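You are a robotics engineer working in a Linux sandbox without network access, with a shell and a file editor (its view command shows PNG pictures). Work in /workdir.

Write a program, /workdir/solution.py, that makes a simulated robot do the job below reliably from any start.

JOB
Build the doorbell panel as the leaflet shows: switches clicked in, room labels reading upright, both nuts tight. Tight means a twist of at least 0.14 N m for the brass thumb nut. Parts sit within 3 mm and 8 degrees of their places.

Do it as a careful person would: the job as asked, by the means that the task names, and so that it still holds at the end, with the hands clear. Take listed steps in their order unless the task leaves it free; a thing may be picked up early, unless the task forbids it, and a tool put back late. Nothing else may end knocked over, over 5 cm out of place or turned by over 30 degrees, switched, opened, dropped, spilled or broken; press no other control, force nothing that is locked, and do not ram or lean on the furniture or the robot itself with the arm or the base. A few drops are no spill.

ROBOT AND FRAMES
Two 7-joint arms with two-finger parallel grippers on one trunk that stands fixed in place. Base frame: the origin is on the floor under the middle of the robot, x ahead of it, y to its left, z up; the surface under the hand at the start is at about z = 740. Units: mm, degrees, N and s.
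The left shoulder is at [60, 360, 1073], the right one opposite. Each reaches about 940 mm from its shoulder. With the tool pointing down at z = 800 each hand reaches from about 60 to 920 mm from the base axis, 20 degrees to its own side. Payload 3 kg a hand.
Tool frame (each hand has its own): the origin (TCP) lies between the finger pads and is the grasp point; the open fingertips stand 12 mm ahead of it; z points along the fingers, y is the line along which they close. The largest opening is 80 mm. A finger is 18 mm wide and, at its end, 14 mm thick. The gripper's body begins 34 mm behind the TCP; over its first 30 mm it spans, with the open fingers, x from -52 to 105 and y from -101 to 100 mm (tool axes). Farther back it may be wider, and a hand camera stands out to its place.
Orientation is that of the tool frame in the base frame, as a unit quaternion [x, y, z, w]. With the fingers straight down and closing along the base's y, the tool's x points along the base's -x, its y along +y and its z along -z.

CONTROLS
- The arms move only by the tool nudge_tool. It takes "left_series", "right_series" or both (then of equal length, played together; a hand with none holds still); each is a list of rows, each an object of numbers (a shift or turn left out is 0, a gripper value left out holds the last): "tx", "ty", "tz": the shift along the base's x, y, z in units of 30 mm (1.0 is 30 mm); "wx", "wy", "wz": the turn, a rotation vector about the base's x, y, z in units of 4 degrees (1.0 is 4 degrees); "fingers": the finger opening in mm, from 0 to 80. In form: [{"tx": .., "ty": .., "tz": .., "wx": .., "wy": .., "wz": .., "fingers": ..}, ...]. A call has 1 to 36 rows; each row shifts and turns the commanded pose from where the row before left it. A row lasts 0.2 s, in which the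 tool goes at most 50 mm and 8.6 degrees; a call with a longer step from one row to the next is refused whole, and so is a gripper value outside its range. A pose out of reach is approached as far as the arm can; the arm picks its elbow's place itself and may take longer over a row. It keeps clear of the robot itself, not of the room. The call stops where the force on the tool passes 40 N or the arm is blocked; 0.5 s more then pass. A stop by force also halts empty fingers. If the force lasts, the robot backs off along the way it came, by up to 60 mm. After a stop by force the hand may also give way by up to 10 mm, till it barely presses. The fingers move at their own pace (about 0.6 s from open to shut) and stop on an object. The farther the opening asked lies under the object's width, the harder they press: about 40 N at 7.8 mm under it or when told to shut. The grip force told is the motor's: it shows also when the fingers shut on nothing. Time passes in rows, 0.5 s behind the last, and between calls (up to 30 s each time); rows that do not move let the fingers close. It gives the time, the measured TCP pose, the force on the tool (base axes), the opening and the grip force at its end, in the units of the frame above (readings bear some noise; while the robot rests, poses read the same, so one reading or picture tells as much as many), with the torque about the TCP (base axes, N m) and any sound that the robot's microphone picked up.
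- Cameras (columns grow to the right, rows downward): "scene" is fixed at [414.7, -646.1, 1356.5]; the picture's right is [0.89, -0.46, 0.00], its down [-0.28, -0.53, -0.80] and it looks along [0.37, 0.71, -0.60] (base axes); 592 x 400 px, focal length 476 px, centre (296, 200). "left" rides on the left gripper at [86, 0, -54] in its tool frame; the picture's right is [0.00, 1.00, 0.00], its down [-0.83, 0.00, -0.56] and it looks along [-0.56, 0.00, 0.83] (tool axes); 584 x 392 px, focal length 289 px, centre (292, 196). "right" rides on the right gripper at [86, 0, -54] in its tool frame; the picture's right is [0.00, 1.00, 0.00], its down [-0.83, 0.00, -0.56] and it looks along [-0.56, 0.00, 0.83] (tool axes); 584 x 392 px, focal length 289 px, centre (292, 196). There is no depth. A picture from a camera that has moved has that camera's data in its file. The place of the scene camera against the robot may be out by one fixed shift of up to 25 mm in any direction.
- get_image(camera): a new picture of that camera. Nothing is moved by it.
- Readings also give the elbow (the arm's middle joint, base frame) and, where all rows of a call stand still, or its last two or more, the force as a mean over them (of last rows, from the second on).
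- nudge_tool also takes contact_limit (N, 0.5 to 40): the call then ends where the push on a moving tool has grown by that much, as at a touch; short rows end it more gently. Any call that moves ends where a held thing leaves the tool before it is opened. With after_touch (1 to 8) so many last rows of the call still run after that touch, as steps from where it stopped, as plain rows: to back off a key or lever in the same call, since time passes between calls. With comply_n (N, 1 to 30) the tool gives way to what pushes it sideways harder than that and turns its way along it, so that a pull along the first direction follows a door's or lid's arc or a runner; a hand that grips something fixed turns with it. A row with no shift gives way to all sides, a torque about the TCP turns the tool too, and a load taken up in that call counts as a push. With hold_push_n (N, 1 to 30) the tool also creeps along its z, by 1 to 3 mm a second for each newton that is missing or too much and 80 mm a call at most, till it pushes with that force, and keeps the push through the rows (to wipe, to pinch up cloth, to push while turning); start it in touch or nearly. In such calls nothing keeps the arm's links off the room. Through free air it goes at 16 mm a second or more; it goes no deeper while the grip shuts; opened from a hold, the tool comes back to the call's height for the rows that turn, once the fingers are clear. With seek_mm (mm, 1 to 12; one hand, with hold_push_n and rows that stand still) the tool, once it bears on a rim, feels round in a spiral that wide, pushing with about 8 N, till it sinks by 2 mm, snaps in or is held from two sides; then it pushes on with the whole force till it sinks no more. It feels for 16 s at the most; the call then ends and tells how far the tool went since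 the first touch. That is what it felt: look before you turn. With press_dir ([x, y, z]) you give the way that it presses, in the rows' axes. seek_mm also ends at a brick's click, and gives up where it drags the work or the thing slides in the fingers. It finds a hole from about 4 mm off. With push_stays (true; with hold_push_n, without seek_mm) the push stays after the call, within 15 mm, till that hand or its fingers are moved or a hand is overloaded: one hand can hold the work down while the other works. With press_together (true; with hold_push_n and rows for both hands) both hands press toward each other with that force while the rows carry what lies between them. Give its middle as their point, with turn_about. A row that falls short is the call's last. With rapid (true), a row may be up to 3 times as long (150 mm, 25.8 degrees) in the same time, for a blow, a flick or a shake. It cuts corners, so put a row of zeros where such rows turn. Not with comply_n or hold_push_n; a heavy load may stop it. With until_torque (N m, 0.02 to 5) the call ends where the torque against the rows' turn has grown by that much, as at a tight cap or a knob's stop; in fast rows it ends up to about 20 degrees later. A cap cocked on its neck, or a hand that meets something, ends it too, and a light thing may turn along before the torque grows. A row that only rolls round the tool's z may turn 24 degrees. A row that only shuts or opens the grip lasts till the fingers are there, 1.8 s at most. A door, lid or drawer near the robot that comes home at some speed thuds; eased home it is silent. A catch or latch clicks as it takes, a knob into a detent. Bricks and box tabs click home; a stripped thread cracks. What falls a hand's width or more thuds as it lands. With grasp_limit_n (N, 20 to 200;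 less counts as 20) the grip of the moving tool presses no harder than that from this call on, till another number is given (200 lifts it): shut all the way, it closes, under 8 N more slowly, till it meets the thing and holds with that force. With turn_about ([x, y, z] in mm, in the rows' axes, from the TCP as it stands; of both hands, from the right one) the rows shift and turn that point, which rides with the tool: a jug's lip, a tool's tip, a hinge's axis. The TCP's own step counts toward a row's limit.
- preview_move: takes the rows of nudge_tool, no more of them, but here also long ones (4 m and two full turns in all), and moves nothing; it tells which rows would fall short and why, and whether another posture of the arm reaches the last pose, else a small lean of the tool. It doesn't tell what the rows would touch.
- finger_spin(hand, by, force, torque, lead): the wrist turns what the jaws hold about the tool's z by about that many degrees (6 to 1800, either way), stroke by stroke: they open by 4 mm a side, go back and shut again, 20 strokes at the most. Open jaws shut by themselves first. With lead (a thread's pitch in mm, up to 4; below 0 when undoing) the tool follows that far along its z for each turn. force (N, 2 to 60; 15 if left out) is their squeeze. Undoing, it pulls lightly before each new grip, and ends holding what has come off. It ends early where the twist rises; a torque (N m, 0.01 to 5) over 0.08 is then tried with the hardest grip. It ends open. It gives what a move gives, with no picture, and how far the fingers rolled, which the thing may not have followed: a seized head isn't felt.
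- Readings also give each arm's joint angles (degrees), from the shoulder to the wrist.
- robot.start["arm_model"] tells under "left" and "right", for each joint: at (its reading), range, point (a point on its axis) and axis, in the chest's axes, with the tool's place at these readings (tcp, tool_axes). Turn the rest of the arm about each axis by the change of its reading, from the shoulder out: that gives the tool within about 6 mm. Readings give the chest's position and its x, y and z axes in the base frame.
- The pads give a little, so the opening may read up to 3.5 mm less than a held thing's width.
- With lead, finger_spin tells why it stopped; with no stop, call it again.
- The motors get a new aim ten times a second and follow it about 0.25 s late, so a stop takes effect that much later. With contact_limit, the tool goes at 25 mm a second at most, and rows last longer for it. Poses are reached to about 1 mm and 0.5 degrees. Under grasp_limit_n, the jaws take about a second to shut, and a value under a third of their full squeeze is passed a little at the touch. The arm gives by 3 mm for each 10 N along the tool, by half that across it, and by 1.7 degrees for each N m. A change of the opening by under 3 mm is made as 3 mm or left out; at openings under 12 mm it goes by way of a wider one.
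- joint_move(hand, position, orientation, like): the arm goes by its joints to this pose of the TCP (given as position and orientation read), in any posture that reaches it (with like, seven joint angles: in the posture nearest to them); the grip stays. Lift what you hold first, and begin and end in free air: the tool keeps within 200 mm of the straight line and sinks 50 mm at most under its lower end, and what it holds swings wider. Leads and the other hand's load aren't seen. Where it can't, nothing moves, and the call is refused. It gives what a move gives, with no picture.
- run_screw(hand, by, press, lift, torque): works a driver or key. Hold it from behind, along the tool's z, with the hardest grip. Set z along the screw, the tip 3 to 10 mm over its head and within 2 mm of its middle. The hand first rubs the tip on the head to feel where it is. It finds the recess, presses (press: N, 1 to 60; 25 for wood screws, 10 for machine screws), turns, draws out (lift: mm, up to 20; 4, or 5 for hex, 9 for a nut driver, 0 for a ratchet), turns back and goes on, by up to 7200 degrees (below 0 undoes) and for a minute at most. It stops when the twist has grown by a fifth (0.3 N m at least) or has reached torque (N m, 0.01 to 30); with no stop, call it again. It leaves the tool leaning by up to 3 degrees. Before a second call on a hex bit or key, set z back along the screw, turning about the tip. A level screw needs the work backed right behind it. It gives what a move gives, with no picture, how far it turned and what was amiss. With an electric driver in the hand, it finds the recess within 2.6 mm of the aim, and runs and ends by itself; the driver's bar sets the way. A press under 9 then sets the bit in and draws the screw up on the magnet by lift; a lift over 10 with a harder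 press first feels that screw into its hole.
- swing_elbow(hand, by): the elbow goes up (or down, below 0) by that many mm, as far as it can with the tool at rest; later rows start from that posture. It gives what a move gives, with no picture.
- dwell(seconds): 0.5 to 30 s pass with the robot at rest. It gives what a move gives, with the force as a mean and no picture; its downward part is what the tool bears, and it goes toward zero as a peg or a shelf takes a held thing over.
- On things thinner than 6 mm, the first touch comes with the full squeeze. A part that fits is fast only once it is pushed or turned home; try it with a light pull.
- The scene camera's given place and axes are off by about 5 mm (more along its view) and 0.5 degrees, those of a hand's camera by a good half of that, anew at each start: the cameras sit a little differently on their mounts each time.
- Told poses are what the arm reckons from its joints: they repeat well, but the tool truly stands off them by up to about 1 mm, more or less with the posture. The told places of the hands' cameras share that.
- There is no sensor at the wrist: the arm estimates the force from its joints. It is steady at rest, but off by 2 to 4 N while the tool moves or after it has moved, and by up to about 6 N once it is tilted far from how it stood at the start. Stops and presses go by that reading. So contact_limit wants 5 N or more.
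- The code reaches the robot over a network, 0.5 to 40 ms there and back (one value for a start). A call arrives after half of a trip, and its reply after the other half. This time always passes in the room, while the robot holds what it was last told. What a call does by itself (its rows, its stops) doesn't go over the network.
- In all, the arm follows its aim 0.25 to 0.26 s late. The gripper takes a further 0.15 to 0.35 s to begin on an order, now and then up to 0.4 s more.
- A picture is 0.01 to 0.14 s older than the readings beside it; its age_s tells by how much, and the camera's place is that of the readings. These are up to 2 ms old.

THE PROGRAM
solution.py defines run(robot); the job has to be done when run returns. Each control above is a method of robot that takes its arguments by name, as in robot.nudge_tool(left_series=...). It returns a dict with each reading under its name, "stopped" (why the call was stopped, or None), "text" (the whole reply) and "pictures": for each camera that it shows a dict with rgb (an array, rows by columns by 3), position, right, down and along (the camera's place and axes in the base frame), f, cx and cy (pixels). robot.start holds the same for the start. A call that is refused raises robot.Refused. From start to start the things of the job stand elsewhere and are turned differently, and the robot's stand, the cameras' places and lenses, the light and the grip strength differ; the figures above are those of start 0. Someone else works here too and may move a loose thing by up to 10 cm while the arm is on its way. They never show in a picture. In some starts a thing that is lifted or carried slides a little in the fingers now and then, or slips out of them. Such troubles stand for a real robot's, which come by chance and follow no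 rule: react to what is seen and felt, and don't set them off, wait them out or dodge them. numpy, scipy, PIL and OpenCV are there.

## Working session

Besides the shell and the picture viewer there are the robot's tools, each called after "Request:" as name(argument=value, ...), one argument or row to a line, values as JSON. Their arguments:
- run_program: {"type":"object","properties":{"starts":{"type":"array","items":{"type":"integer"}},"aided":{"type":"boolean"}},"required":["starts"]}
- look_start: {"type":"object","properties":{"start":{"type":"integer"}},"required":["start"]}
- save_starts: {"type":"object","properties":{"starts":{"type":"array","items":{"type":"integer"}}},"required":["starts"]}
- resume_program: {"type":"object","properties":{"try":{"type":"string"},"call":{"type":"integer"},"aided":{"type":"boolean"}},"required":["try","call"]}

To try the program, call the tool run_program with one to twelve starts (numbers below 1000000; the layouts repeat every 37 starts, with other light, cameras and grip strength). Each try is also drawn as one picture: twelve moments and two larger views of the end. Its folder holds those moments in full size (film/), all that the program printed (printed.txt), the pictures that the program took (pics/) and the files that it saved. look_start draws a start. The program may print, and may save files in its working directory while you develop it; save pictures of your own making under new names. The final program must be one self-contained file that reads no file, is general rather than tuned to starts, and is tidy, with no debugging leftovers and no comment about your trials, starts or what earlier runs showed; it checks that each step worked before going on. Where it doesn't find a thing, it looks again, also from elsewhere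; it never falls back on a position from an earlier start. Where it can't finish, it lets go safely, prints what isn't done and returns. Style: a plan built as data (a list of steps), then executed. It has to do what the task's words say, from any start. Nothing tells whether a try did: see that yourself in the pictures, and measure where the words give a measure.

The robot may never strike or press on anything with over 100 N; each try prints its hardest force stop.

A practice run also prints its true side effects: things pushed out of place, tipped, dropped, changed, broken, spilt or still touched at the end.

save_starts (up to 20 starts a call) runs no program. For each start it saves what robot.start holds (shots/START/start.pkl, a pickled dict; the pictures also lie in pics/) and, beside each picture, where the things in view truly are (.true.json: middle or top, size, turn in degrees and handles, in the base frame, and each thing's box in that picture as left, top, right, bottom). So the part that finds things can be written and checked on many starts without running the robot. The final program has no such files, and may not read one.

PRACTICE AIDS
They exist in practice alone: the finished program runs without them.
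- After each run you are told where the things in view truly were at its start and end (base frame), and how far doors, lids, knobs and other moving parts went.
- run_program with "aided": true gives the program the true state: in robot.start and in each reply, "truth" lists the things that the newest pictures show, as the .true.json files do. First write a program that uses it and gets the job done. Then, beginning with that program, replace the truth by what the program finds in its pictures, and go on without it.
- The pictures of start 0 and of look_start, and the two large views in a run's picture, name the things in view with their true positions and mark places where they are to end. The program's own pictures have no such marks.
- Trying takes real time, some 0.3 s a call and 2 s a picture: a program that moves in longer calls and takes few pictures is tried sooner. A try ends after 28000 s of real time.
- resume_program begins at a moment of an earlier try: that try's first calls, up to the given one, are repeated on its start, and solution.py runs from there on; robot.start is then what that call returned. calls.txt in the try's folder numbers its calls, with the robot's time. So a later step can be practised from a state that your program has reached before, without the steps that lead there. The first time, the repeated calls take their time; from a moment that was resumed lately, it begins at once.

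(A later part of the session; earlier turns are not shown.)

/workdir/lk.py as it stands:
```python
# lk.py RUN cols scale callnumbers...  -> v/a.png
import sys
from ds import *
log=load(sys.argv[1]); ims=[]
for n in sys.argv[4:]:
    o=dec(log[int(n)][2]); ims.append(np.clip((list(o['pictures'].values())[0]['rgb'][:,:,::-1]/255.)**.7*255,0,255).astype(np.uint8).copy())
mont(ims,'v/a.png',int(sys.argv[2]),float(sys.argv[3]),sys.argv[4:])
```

```bash
cd /workdir && ls && wc -l src/* && cat src/g_skills.py
```

```text
acc.py
build.py
bundle.py
col.py
core.py
dev.py
devwrap.py
ds.py
ds6.py
e1.py
e2.py
e3.py
ed.py
exp1.py
exp10.py
exp11.py
exp12.py
exp13.py
exp2.py
exp3.py
exp4.py
exp5.py
exp6.py
exp7.py
exp8.py
exp9.py
f2.py
f3.py
f4.py
fallen.pkl
fit0.py
fitplate.py
g1.pkl
g2.pkl
g3.pkl
inhand.pkl
lib0.py
lk.py
loose.pkl
lying.py
mont.py
o1
o2
ov.py
pics
r1.pkl
r2.pkl
runs
shots
sm.py
solution.py
src
src_v1
st2.py
start0
stats.py
t1.py
t10.py
t11.py
t12.py
t13.py
t14.py
t15.py
t16.py
t17.py
t18.py
t19.py
t2.py
t20.py
t21.py
t22.py
t23.py
t24.py
t25.py
t26.py
t27.py
t28.py
t3.py
t30.py
t31.py
t32.py
t33.py
t34.py
t35.py
t36.py
t37.py
t4.py
t5.py
t6.py
t7.py
t8.py
t9.py
trace.txt
v
vw.py
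  259 src/a_geometry.py
  158 src/b_fitting.py
  266 src/c_seeing.py
  178 src/d_arm.py
  158 src/e_bench.py
  173 src/f_grips.py
  562 src/g_skills.py
   60 src/h_plan.py
 1814 total


# ---------------------------------------------------------------- skills

SAFE_HEIGHT = 835.0     # an empty hand passes over everything at this height
LOOK_HEIGHT = 818.0
CARRY_HEIGHT = 772.0    # a load's foot passes over any loose part at this height
NUT_TORQUE = 0.14       # N m
FIRM_STROKES = 3        # a nut is tight once so many strokes in a row have met that twist
THREAD_PITCH = 1.0
AIM_OFFSETS = (0.0, 1.5, -1.5)      # a hand camera is least sure of a place along its view
OVERVIEWS = {"left": (595, 170, 1010), "right": (560, -170, 1010)}
OVERVIEW_SHIFTS = (0, 40, -40, 80)
CLOSER_VIEWS = [(680, 200, 930), (680, -200, 930), (670, 360, 930), (670, -360, 930), (690, 20, 930),
                (600, 250, 900), (600, -250, 900), (600, 0, 900), (760, 230, 900), (760, -230, 900)]
HAND_OVER = (530, 0, 990)           # where the hands meet


class Setback(Exception):
    """A step did not go as it should and may be tried again."""


class Miss(Setback):
    """A part that is still held did not go into its place."""


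@dataclass
class Load:
    """A thing in a hand."""
    grip: Grip
    kind: Kind
    taken: np.ndarray       # its pose in the tool frame when the fingers closed
    held: np.ndarray        # and as last seen

    @property
    def hand(self):
        return self.grip.hand

    @property
    def thing(self):
        return Thing(self.kind, self.hand.pose @ self.held)


class Builder:
    """Builds the panel with two hands, of which one works at a time."""

    def __init__(self, robot):
        self.robot = robot
        self.hands = [Hand(robot, "left"), Hand(robot, "right")]
        self.bench = Bench()
        self.parked, self.calibrated = set(), set()
        self.load = None
        self.home = None            # where the plate lay before it was drawn near

    # ---- moving and looking

    def _on_side(self, y):
        return self.hands[0 if y > 0 else 1]

    def _go(self, hand, goal, opening=None):
        """Moves an empty hand over the top of everything."""
        poses = []
        if apart(hand.aim, goal) > 12 or np.abs(step_between(hand.aim, goal)[3:]).max() > 10:
            if hand.aim[2, 3] < SAFE_HEIGHT - 1:
                hand.move(raised(hand.aim, SAFE_HEIGHT))
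            poses = hand.route(hand.aim, raised(goal, SAFE_HEIGHT))
        if not hand.move(*poses, goal, opening=opening) or np.abs(step_between(hand.pose, goal)).max() > 6:
            raise Setback("the arm did not get where it was sent")

    def hand_for(self, tool):
        """A hand that reaches a pose, if possible the one that is at work already."""
        return max(self.hands, key=lambda hand: (min(hand.margin(tool), SPARE_REACH), hand not in self.parked))

    def lower(self, hand, tool):
        """Brings the open fingers down around something."""
        if not hand.move(shifted(tool, z=12), tool, pace=6, contact_limit=8) and hand.pose[2, 3] > tool[2, 3] + 2:
            raise Setback("the fingers met something on their way down")

    def park(self, hand):
        if hand not in self.parked:
            self._go(hand, tool_pose(480, 400 * hand.outward, 980))
            self.parked.add(hand)

    def travel(self, hand, goal, opening=None):
        self.park(self.other(hand))
        self.parked.discard(hand)
        self._go(hand, goal, opening)

    def view_from(self, hand, x, y, z):
        """A picture from well above the table. The first good one also calibrates the camera."""
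        self.travel(hand, tool_pose(x, y, z), 80)
        view = hand.look()
        if hand not in self.calibrated and hand.calibrate(view):
            self.calibrated.add(hand)
            view = hand.look()
        return view

    def look_from_above(self, hand, pose, height=860.0):
        goals = [tool_pose(pose[0, 3] - back, pose[1, 3], height) for back in range(0, 200, 10)]
        self.travel(hand, next((goal for goal in goals if hand.margin(goal) > 10), goals[-1]), 80)
        return hand.look()

    def overview(self, shift=0.0):
        """Looks over the whole table with both hands."""
        views = []
        for hand in sorted(self.hands, key=lambda hand: hand in self.parked):
            x, y, z = OVERVIEWS[hand.side]
            views.append(self.view_from(hand, x - shift, y - shift * hand.outward, z))
        self.bench.notice_large(views)
        return views

    def survey(self):
        bench = self.bench
        for hand in self.hands:
            if hand.calibrate(hand.look()):
                self.calibrated.add(hand)
        for shift in OVERVIEW_SHIFTS:
            views = self.overview(shift)
            bench.edge = bench.edge or table_edge(views)
            if bench.edge and bench.plate is not None and len(bench.trays) == 2:
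                break
        if not bench.edge or bench.plate is None:
            raise Setback("the back plate or the table's edge was not found")
        bench.back = max(thing.corners[:, 0].max() for thing in bench.panel() + bench.trays)
        cover = best_of(thing for view in views for thing in find_large(view, BELL_COVER, TABLE + TRAY_FLOOR))
        bench.loose = [cover] if cover and cover.quality > 0.45 else []
        for view in views:
            bench.notice(view)

    def other(self, hand):
        return self.hands[hand is self.hands[0]]

    def find(self, kind):
        """A loose part of this kind, one that lies on the plate first. Looks around till it has one."""
        bench = self.bench
        for point in CLOSER_VIEWS + [None]:
            known = [thing for thing in bench.loose if thing.kind.name == kind.name]
            if known:
                return min(known, key=lambda thing: apart(thing.pose, bench.plate) - 3000 * min(thing.quality, 0.45)
                           - 500 * (kind.name in bench.strays and bench.over_plate(thing.pose[:3, 3], 30)))
            if kind is BELL_COVER:
                self.retrieve_cover()
            elif point:
                bench.notice(self.view_from(self._on_side(point[1]), *point))
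        raise Setback(f"no {kind.name} was found")

    def find_cover(self):
        """Finds the cover however it lies: roughly in overviews, then from close above on both sides of it."""
        for shift in OVERVIEW_SHIFTS:
            views = self.overview(shift)
            guesses = [fit_cover(views, guess) for view in views for guess in cover_guesses(view)]
            if guesses:
                pose = best_of(guesses).pose
                views = [self.look_from_above(self._on_side(pose[1, 3]), shifted(pose, -40, aside), 900)
                         for aside in (-60, 60)]
                cover = best_of(fit_cover(views, guess) for guess in guesses + cover_guesses(views[0]))
                if cover.quality > 0.6:
                    return cover
        raise Setback("no cover was found")

    def refind_plate(self, hand):
        """Measures the plate from close above, and searches the table for it if it is not where it was."""
        if not self.bench.follow_plate([self.look_from_above(hand, self.bench.plate)]):
            self.overview()
            if not self.bench.follow_plate([self.look_from_above(hand, self.bench.plate)]):
                raise Setback("the back plate was not found")

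    # ---- sliding the plate

    def slide_plate(self, goal):
        """Takes the panel by its nearest label socket, or by the cover there, and slides it to a pose."""
        bench = self.bench
        x = min(LABEL_X, key=lambda x: x * bench.plate[0, 0])
        width, tips = (56.4, DECK + 11) if bench.covered() else (46.6, DECK + 2.5)
        held = frame(x, 0, 0, 0 if bench.plate[0, 0] > 0 else 180) @ tool_pose(0, 0, tips + TIP)
        hand = max(self.hands, key=lambda hand: min(hand.margin(pose @ held) for pose in (bench.plate, goal)))
        before = bench.plate
        self.refind_plate(hand)
        if apart(before, bench.plate) > 20:
            raise Setback("the back plate has been moved")
        tool = on_table(bench.plate) @ held
        while hand.margin(tool) < SPARE_REACH and lean(tool) < 15:
            tool = tool @ turned([0, -2, 0])
        held = inverse(on_table(bench.plate)) @ tool
        end = on_table(goal) @ held
        path = [pose for pose in hand.path(tool, end, 5) if hand.margin(pose) > 0]
        self.travel(hand, shifted(tool, z=25), width + 20)
        if not path or not hand.move(tool, pace=10, contact_limit=8):
            raise Setback("the plate could not be taken")
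        hand.jaws(0, grasp_limit_n=30)
        if abs(hand.opening - width) < 4:
            lift = 5.0 if bench.covered() else 0.0      # its feet may hang over the table's edge
            hand.move(shifted(tool, z=lift), pace=2)
            hand.move(shifted(path[-1], z=lift), pace=10, contact_limit=20)
            hand.move(shifted(hand.aim, z=tool[2, 3] - hand.aim[2, 3]), pace=2)
            bench.plate = on_table(hand.pose @ inverse(held))
        hand.jaws(width + 20)
        self.refind_plate(hand)
        if not path or apart(bench.plate, path[-1] @ inverse(held)) > 12:
            raise Setback("the plate did not follow the hand")

    def draw_plate_near(self):
        goal = berth(self.hands, self.bench)
        if apart(self.bench.plate, goal) > 12:
            self.home = self.bench.plate if self.home is None else self.home
            self.slide_plate(goal)

    def put_plate_back(self):
        if self.home is not None:
            self.slide_plate(self.home)

    # ---- taking, carrying and setting down

    def choose(self, thing, seat):
        """The best grip for a thing. If there is none, the thing is struck off the list till it is seen again."""
        hands = sorted(self.hands, key=lambda hand: hand in self.parked)
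        for doubt in (3.0, 0.0):
            relief = self.bench.relief(2, thing, doubt)
            if thing.kind.tipped:
                grip = righting_grip(hands, self.bench, thing, relief)
            else:
                grip = direct_grip(hands, thing, seat, relief)
            grip = grip or relay_grip(hands, self.bench, thing, seat, relief)
            if grip:
                return grip
        self.bench.loose.remove(thing)
        return None

    def look_at(self, thing, grip):
        """Looks at a loose thing from above its grip. Gives the thing as it is now, or None if it is not there."""
        bench, hand = self.bench, grip.hand
        if thing.kind.tipped:
            view = self.look_from_above(hand, thing.pose, LOOK_HEIGHT)
        else:
            self.travel(hand, raised(shifted(grip.tool, z=45), LOOK_HEIGHT), min(80, grip.opening + 16))
            view = hand.look()
        bench.loose.remove(thing)
        radius, needed = (4, 0.17) if thing.kind.small else (8, 0.6)
        seen = bench.measure(view, thing.kind, thing.pose, radius)
        if seen.quality > needed:
            bench.loose.append(seen)
        bench.notice(view)
        return next((other for other in bench.loose
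                     if other.kind.name == thing.kind.name and apart(other.pose, thing.pose) < 18), None)

    def grasp(self, thing, grip):
        """Closes the fingers on a thing after a last look at it. Gives whether it was still there."""
        bench, hand, kind = self.bench, grip.hand, thing.kind
        self.travel(hand, shifted(grip.tool, z=24), grip.opening)
        view = hand.look()
        seen = match(view, kind, thing.pose, 3, (-2, 0, 2) if kind.period else (0,))
        if seen.quality < 0.25 or apart(seen.pose, thing.pose) > 4:
            if kind is BELL_COVER or bench.is_gone(view, thing):
                bench.loose.remove(thing)
                return False
            seen = thing
        self.lower(hand, shifted(grip.tool, *(seen.pose - thing.pose)[:2, 3]))
        hand.jaws(0, grasp_limit_n=kind.squeeze)
        bench.loose.remove(thing)
        as_expected = -4 < hand.opening - grip.width < 2
        if not (as_expected or grip.stop is not None and 12 < hand.opening < grip.opening - 5):
            hand.jaws(grip.opening)
            bench.strays.add(kind.name)
            raise Setback(f"the fingers did not close on the {kind.name}")
        held = in_hand(seen, hand.pose)
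        self.load = Load(grip if as_expected else replace(grip, width=hand.opening), kind, held, held)
        return True

    def check_hold(self):
        """Raises a setback, after looking where it went, if the load has left the fingers."""
        load = self.load
        if load.hand.opening < load.grip.width - 5 or "left the tool" in (load.hand.reply.get("stopped") or ""):
            self.load, fell = None, load.thing.pose
            self.bench.strays.add(load.kind.name)
            load.hand.rise()
            self.bench.notice(self.look_from_above(load.hand, fell))
            raise Setback(f"the {load.kind.name} slipped out of the fingers")

    def carry(self, goal):
        """Takes the load to a tool pose, no higher than the things on the way ask for."""
        load, hand = self.load, self.load.hand
        relief = self.bench.relief(5)
        points = np.vstack([underside(load.grip.width, load.grip.width), apply(load.held, footprint(load.kind)),
                            apply(load.held, load.kind.shape.corners)])
        route = hand.route(hand.aim, goal)
        height = max(pose[2, 3] + max(0.0, 3 - relief.headroom(pose, points))
                     for start, end in zip([hand.aim] + route, route) for pose in hand.path(start, end, 5))
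        way = max(apart(hand.aim, goal), np.linalg.norm(step_between(hand.aim, goal)[3:]))
        if way > 15:
            height = max(height + 2, CARRY_HEIGHT + hand.pose[2, 3] - load.thing.pose[2, 3])
        legs = [(goal, 12)]
        if way > 3:
            legs = [(raised(hand.aim, height), 12)] + [(raised(pose, height), 20) for pose in route] + legs
        for pose, pace in legs:
            if np.abs(step_between(hand.aim, pose)).max() > (0.4 if pose is goal else 2.0):
                arrived = hand.move(pose, pace=pace)
                self.check_hold()
                if not arrived:
                    raise Setback(f"the {load.kind.name} met something on its way")

    def inspect_load(self, view):
        """Measures how the load sits in the fingers, where it may have slid. Gives whether it sits level."""
        load = self.load
        taken, spread = view.tool @ load.taken, (0.5, 0.5, 1, 0.01, 0.01, 1 if load.kind.period else 0.01)
        fits = [fit([view], load.kind.shape, shifted(taken, z=-slide), spread, reaches=(3, 2, 1.5, 1.5))
                for slide in np.arange(-1.5, 8, 1.5)]
        pose, share = max(fits, key=lambda result: result[1] - 0.03 * abs(result[0][2, 3] - taken[2, 3]))
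        load.held = inverse(view.tool) @ pose
        return share > 0.4

    def let_go(self):
        load, self.load = self.load, None
        load.hand.jaws(load.grip.width + 12)
        load.hand.rise()

    def set_down(self, tool):
        """Sets the load on the ground at a tool pose. A fallen part that is swung back there stays on its next side."""
        load, hand = self.load, self.load.hand
        self.carry(shifted(tool, z=7))
        hand.move(shifted(tool, z=-1), pace=2, contact_limit=5)
        self.check_hold()
        pose, middle = load.thing.pose, load.thing.corners.mean(0)
        kind = load.kind.righted if load.kind.righted and lean(pose) > 30 else load.kind
        self.bench.loose.append(Thing(kind, frame(*middle[:2], self.bench.floor(middle), heading(pose))))
        self.let_go()

    def hand_over(self):
        """Holds the fallen cover out to the other hand, which takes it from its face."""
        load, giver = self.load, self.load.hand
        taker = self.other(giver)
        shell = load.held @ load.kind.shape.pose
        stage = frame(*HAND_OVER) @ turned([-90 * taker.outward, 0, 0])
        offer = min((stage @ frame(yaw=turn) @ inverse(shell) for turn in (0, 180)),
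                    key=lambda tool: 2 * tool[2, 2] + tool[0, 0])
        along = apply(inverse(stage), apply(offer, [-80, 0, 0]))[0]
        take = stage @ tool_pose(along, 0, BELL_COVER.tips + TIP)
        held = inverse(take) @ offer @ shell
        for pose in (raised(giver.aim, HAND_OVER[2]), offer):
            giver.move(pose, pace=15)
            self.check_hold()
        self.parked.discard(taker)
        self._go(taker, take @ frame(z=-70), 80)
        seen = fit_cover([taker.look()], Thing(FALLEN_COVERS[0], take @ held))
        take = seen.pose @ seen.kind.shape.pose @ inverse(held)
        if seen.quality > 0.5 and taker.move(take @ frame(z=-25), take, pace=8, contact_limit=8):
            taker.jaws(0, grasp_limit_n=BELL_COVER.squeeze)
        if abs(taker.opening - BELL_COVER.width) > 4:
            taker.jaws(80)
            taker.move(taker.aim @ frame(z=-100))
            raise Setback("the other hand could not take the cover")
        giver.jaws(load.grip.opening)
        giver.move(giver.aim @ frame(z=-100), pace=15)
        tool = frame(*(load.grip.tool @ load.held)[:2, 3], TABLE + TRAY_FLOOR) @ tool_pose(0, 0, BELL_COVER.tips + TIP)
        self.load = Load(Grip(taker, tool, BELL_COVER.width, BELL_COVER.width + 20, 0.0), BELL_COVER, held, held)
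        self.park(giver)
        taker.move(tool_pose(*taker.aim[:3, 3]), pace=15)
        self.check_hold()

    def retrieve_cover(self):
        """Finds the cover and, unless it lies level and free, lays it down so, face up."""
        bench = self.bench
        bench.loose = [thing for thing in bench.loose if thing.kind.small]
        cover, relief = self.find_cover(), bench.relief(2)
        middle = cover.pose[:3, 3]
        level = Thing(BELL_COVER, frame(*middle[:2], bench.floor(middle), heading(cover.pose)))
        if (not cover.kind.tipped and np.abs(step_between(cover.pose, level.pose)).max() < 2.5
                and direct_grip(self.hands, level, bench.plate @ frame(z=DECK), relief)):
            bench.loose.append(level)
            return
        first = self._on_side(next(free_spots(bench, level, level.pose), level.pose)[1, 3])
        hands = [first, self.other(first)][::-1 if cover.kind.tipped else 1]
        grip, held = next((way for hand in hands for way in cover_grips(hand, cover, relief)), (None, None))
        if grip is None:
            raise Setback("the cover lies where it cannot be taken")
        hand = grip.hand
        self.travel(hand, grip.tool @ frame(z=-30), grip.opening)
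        hand.move(grip.tool, pace=5, contact_limit=8)
        hand.jaws(0, grasp_limit_n=BELL_COVER.squeeze)
        if abs(hand.opening - grip.width) > 4:
            hand.jaws(grip.opening)
            hand.move(hand.aim @ frame(z=-30))
            raise Setback("the fingers did not close on the cover")
        self.load = Load(grip, cover.kind if cover.kind.tipped else BELL_COVER, held, held)
        hand.move(shifted(hand.aim, z=50), pace=8)
        self.check_hold()
        if cover.kind.tipped:
            self.hand_over()
        self.unload()

    def fetch(self, kind, place):
        """Takes a part of this kind in such a way that the hand can bring it to its place."""
        for _ in range(12):
            thing = self.find(kind)
            first = self.choose(thing, self.bench.plate @ place)
            thing = first and self.look_at(thing, first)
            grip = thing and self.choose(thing, self.bench.plate @ place)
            if grip and grip.hand is first.hand and self.grasp(thing, grip):
                if grip.stop is None:
                    return
                self.set_down(grip.stop)
        raise Setback(f"no {kind.name} could be taken")

    # ---- mounting

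    def align(self, place):
        """Brings the load just over its place. Gives the tool's pose at which it will be seated."""
        load, hand, bench = self.load, self.load.hand, self.bench
        above = load.kind.entry + 6

        def seated():
            return tool_at(hand, load.kind, load.held, bench.plate @ place)

        for _ in range(4):
            views, goal = [], seated()
            sides = [goal @ frame(y=aside) for aside in ((-60, 60) if load.kind is BELL_COVER else (0,))]
            for side in sorted(sides, key=lambda pose: apart(pose, hand.aim)):
                self.carry(shifted(side, z=above))
                views.append(hand.look())
            if not self.inspect_load(views[-1]):
                raise Setback(f"the {load.kind.name} sits askew in the fingers")
            if not bench.follow_plate([view.behind((load.kind.shape, view.tool @ load.held)) for view in views]):
                raise Setback("the back plate is not where it was")
            if np.abs(step_between(goal, seated())).max() < 2.0:
                break
        self.carry(shifted(seated(), z=above - 2))
        return seated()

    def insert(self, seat):
        """Lowers the load into its seat, feeling for the opening if it bears on the rim."""
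        hand, kind = self.load.hand, self.load.kind

        def is_high():
            self.check_hold()
            return hand.pose[2, 3] > seat[2, 3] + 2.0

        hand.move(shifted(seat, z=0.3), pace=3 if kind is BELL_COVER else 2, contact_limit=6)
        if is_high():
            hand.press(7, comply_n=2)
        if is_high():
            hand.rub(7, 1.8)
        if is_high():
            raise Miss(f"the {kind.name} did not go down into its place")

    def click_in(self, seat):
        """Presses a switch into its socket till it snaps."""
        hand = self.load.hand

        def on_rim():
            self.check_hold()
            return hand.pose[2, 3] > seat[2, 3] + 2.4

        hand.move(shifted(seat, z=0.5), pace=2, contact_limit=6)
        if on_rim():
            hand.rub(6, 1.6)
        for force in (12, 20, 30, 30):
            if not hand.heard("snap") and not (on_rim() and force > 12):
                hand.press(force, comply_n=2)
        if not hand.heard("snap") and hand.pose[2, 3] > seat[2, 3] + 0.5:
            raise Miss("the switch did not click in")

    def free_sweep(self, hand, tool, opening):
        """How far the open fingers can roll either way round a nut without touching the buttons."""
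        relief = Relief([thing for thing in self.bench.panel() if thing.kind is not THUMB_NUT], 4)
        grip = Grip(hand, tool, THUMB_NUT.width, opening, 0.0)
        return [way * next((angle - 2 for angle in range(2, 71, 2) if not grip.fits(relief, spun(tool, way * angle))), 70)
                for way in (1, -1)]

    def tighten(self, x):
        """Runs a nut down its stud with a light grip, then twists it with the hardest one till it is tight."""
        bench, opening = self.bench, THUMB_NUT.width + 9

        def around_nut():
            return tool_pose(*apply(on_table(bench.plate), [x, 0, NUT_SEAT + 5 + TIP]), wrap(heading(bench.plate), 180))

        hand = self.hand_for(around_nut())
        self.travel(hand, shifted(around_nut(), z=20), opening + 12)
        if not bench.follow_plate([hand.look()]):
            raise Setback("the back plate is not where it was")
        tool = around_nut()
        first, last = self.free_sweep(hand, tool, opening)
        sweep, start = first - last, spun(tool, first)
        if sweep < 30:
            raise Setback("there is no room to turn the nut")
        self.lower(hand, tool)
        hand.jaws(opening)
        strokes = 36 // (2 + 2 * len(rolling(sweep)))
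        for _ in range(int(np.ceil(360 * (NUT_START - NUT_SEAT) / THREAD_PITCH / sweep / strokes))):
            hand.move(start, opening=opening)
            hand.spin(sweep, strokes, 20)
        firm = 0
        for _ in range(20):
            hand.move(start, opening=opening)
            firm = firm + 1 if hand.twist(min(sweep, 60), NUT_TORQUE + 0.01) else 0
            if firm == FIRM_STROKES:
                break
        hand.move(tool, opening=opening + 6)
        hand.rise()
        bench.mounted = [(kind, frame(x, 0, NUT_SEAT) if kind is THUMB_NUT and place[0, 3] == x else place)
                         for kind, place in bench.mounted]
        if firm < FIRM_STROKES or not self.sits(hand, THUMB_NUT, frame(x, 0, NUT_SEAT)):
            raise Setback("the nut is not tight on the cover")

    def sits(self, hand, kind, place):
        """Looks whether a mounted part is in its place, from a second point if the first leaves doubt."""
        bench = self.bench
        for close in (True, False):
            view = hand.look() if close else self.look_from_above(hand, bench.plate @ place)
            bench.follow_plate([view])
            due = bench.plate @ place
            others = [thing.solid for thing in bench.panel() if thing.kind is not kind or apart(thing.pose, due) > 1]
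            pose, share = fit([view], kind.shape, due, (1, 1, 1, 0.01, 0.01, 0.01), others, (3, 2, 1.5))
            if share > 0.6 and np.abs(step_between(due, pose)).max() < 2.5:
                return True
        return False

    def mount(self, kind, x, height, fasten):
        """Fetches a part, fastens it in its place on the plate and checks it."""
        place = frame(x, 0, height)
        above = tool_pose(*apply(self.bench.plate, [x, 0, height + 20]))
        if self.hand_for(above).margin(above) < SPARE_REACH:
            self.draw_plate_near()
        self.fetch(kind, place)
        hand = self.load.hand
        for offset in AIM_OFFSETS:
            try:
                fasten(self, self.align(shifted(place, x=offset)))
                break
            except Miss:
                hand.rise()
                if offset == AIM_OFFSETS[-1]:
                    raise
        self.let_go()
        self.bench.mounted.append((kind, place))
        if not self.sits(hand, kind, place):
            self.bench.mounted.pop()
            self.bench.strays.add(kind.name)
            self.bench.notice(hand.look())
            raise Setback(f"the {kind.name} is not seen in its place")

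    def unload(self):
        """Sets the load down on free ground near where it was taken; failing that, on what is right under it."""
        load, relief = self.load, self.bench.relief(2)
        lying = Thing(load.kind, load.grip.tool @ load.held)
        stops = (spot @ inverse(load.held) for spot in free_spots(self.bench, lying, lying.pose))
        try:
            self.set_down(next((stop for stop in stops if load.grip.fits(relief, stop)), load.grip.tool))
        finally:
            if self.load:
                load.hand.move(shifted(load.hand.aim, z=TABLE - load.thing.pose[2, 3]), pace=4, contact_limit=6)
                self.bench.strays.add(load.kind.name)
                self.let_go()

    def recover(self):
        """Puts down whatever is held and looks at the plate again."""
        if self.load:
            self.unload()
        if self.bench.plate is not None:
            self.refind_plate(min(self.hands, key=lambda hand: hand in self.parked))

    def withdraw(self):
        for hand in self.hands:
            self.park(hand)
```

```bash
cd /workdir && python3 lk.py 040_start35 2 1 31 60; cat exp13.py; cat devwrap.py
```

```text
def _preset(b):
    b.bench.mounted=[(BELL_SWITCH,frame(x,0,DECK)) for x in SWITCH_X]+[(k,frame(x,0,DECK)) for k,x in zip(LABELS,LABEL_X)]+[(BELL_BUTTON,frame(x,0,BUTTON_SEAT)) for x in SWITCH_X]
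def _exp(robot):
    b=Builder(robot); _preset(b); B=b.bench
    for h in b.hands: b.travel(h,tool_pose(*OVERVIEWS[h.side]),80); h.calibrate(h.look()) and b.calibrated.add(h)
    b.survey(); B.loose=[t for t in B.loose if t.kind.small]
    print(carry_out(b,PLAN[11])); b.withdraw()
_run=_exp
import pickle as _pk, builtins as _bi
_tf=open('trace.txt','w')
def _p(*a): _bi.print(*a,file=_tf,flush=True)
def print(*a): _bi.print(*a); _p('PRINT',*a)
def _show(T): return '('+' '.join(f'{v:.2f}' for v in np.r_[T[:3,3],heading(T),lean(T)])+')'
def _fmt(v):
    if isinstance(v,np.ndarray): return _show(v) if v.shape==(4,4) else str(np.round(v,2).tolist()) if v.size<9 else '[..]'
    if isinstance(v,(float,np.floating)): return f'{v:.2f}'
    if isinstance(v,(tuple,list)): return '['+', '.join(map(_fmt,v[:8]))+']'
    for a in('name','side'):
        if hasattr(v,a): return getattr(v,a)+(_show(v.pose) if a=='name' and hasattr(v,'pose') else '')
    if hasattr(v,'kind') and hasattr(v,'pose'): return v.kind.name+str(v.kind.tipped or '')+_show(v.pose)
    if isinstance(v,Grip): return f'{v.hand.side}{_show(v.tool)} o{v.opening:.0f} c{v.cost:.1f}'+('' if v.stop is None else ' via'+_show(v.stop))
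    if type(v).__name__=='Shape': return [k for k,s in globals().items() if s is v][:1][0] if any(s is v for s in globals().values()) else 'shape'
    return str(v) if isinstance(v,(int,str,bool,np.bool_,type(None))) else type(v).__name__
def _trace(f,name,args=True):
    def g(*a,**k):
        if args is True: _p('>',name,*[_fmt(x) for x in a[1:]])
        try: r=f(*a,**k)
        except Exception as e: _p('<',name,'RAISED',repr(e)); raise
        if r is not None or args is not True: _p('<',name,_fmt(a[1]) if args=='one' else '',_fmt(r))
        return r
    return g
for _c in('Builder',):
    if _c in globals():
        for _n,_f in list(vars(globals()[_c]).items()):
            if callable(_f) and not _n.startswith('_') and _n not in('park','travel','check_hold','carry','find','view_from','look_from_above','fetch','let_go','inspect_load','sits','choose','look_at'): setattr(globals()[_c],_n,_trace(_f,_n))
match=_trace(match,'   match','one') if False else match
def _after(f,name,show):
    def g(*a,**k):
        r=f(*a,**k); _p('    ',name,show(a,r)); return r
    return g
Bench.notice=_after(Bench.notice,'notice',lambda a,r:' '.join(f'{t.kind.name[:3]}{t.kind.tipped or str()}{np.round(t.pose[:3,3]).astype(int).tolist()}q{t.quality:.2f}' for t in a[0].loose).replace(', ',','))
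Bench.follow_plate=_after(Bench.follow_plate,'plate',lambda a,r:_show(a[0].plate)+f' q{_last[0].quality:.2f} sh{_sh[0]:.2f}')
_f=fit; _sh=[0]
_po=[None]
_all=[]
def fit(*a,**k): r=_f(*a,**k); _sh[0]=r[1]; _po[0]=r[0]; _all.append(r); del _all[:-9]; return r
_il=Builder.inspect_load
def _il2(s,v):
    r=_il(s,v); p=v.tool@s.load.held; _po[0],_sh[0]=min(_all,key=lambda x:np.abs(x[0]-p).max()); return r
Builder.inspect_load=_il2
_j=judged; _last=[None]
def judged(*a,**k): _last[0]=_j(*a,**k); return _last[0]
Builder.choose=_after(Builder.choose,'choose',lambda a,r:_fmt(a[1])+' '+_fmt(r))
for _n in('inspect_load','sits','grasp'): setattr(Builder,_n,_after(getattr(Builder,_n),_n,lambda a,r:f'q{_last[0].quality:.2f} sh{_sh[0]:.2f} '+_show(_po[0])+(' held'+_show(a[0].load.held) if a[0].load else ' rel'+_show(inverse(a[0].bench.plate)@_po[0]))))
Hand.twist=_after(Hand.twist,'twist',lambda a,r:int(r))
PLAN=[Step(s.name,getattr(Builder,s.action.__name__),s.arguments,s.vital) for s in PLAN]
class _Rec:
    def __init__(s,robot):
        s.r=robot; s.start=robot.start; s.Refused=robot.Refused; s.log=[('start',{},s.strip(robot.start))]; s.n=0
    def strip(s,o):
        o=dict(o); o['pictures']={k:{a:(cv2.imencode('.png',b,[16,1])[1].tobytes() if a=='rgb' else b) for a,b in v.items()} for k,v in o.get('pictures',{}).items()}; return o
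    def __getattr__(s,name):
        def call(**kw):
            s.n+=1
            if s.n>900: raise RuntimeError('too many calls')
            try: o=getattr(s.r,name)(**kw)
            except s.r.Refused as e:
                _p(f'   #{s.n} {name} REFUSED {e}'); s.log.append((name,kw,str(e))); raise
            s.log.append((name,kw,s.strip(o)))
            if name=='preview_move': _p(f'   #{s.n} preview',o['text'][:300])
            elif name=='get_image': _p(f'   #{s.n} look')
            else:
                h=kw.get('hand') or ('left' if 'left_series' in kw else 'right' if 'right_series' in kw else getattr(s,'h','left')); s.h=h
                opt={k:v for k,v in kw.items() if 'series' not in k and k!='hand'}
                std=('left_','right_','chest','clock','left joints','right joints','left joint','right joint')
                extra=[l.replace('; the commanded pose','|').split('|')[0] for l in o['text'].split('\n') if not l.startswith(std)]
                _p(f"   #{s.n} t{o['clock']} {name[:5]} {h[0]} {o[h+'_position']} F{o[h+'_ft_force']}{' T'+str(o[h+'_wrist_torque'][2]) if 'until_torque' in kw else ''} w{o[h+'_gripper_width']} g{o[h+'_grip_force']}",opt or '',' | '.join(extra)[:300])
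            return o
        return call
    def save(s): _pk.dump(s.log,open('log.pkl','wb'))
_run=run
def run(robot):
    r=_Rec(robot)
    try: _run(r)
    except Exception:
        import traceback; _p(traceback.format_exc()); raise
    finally: r.save()
```

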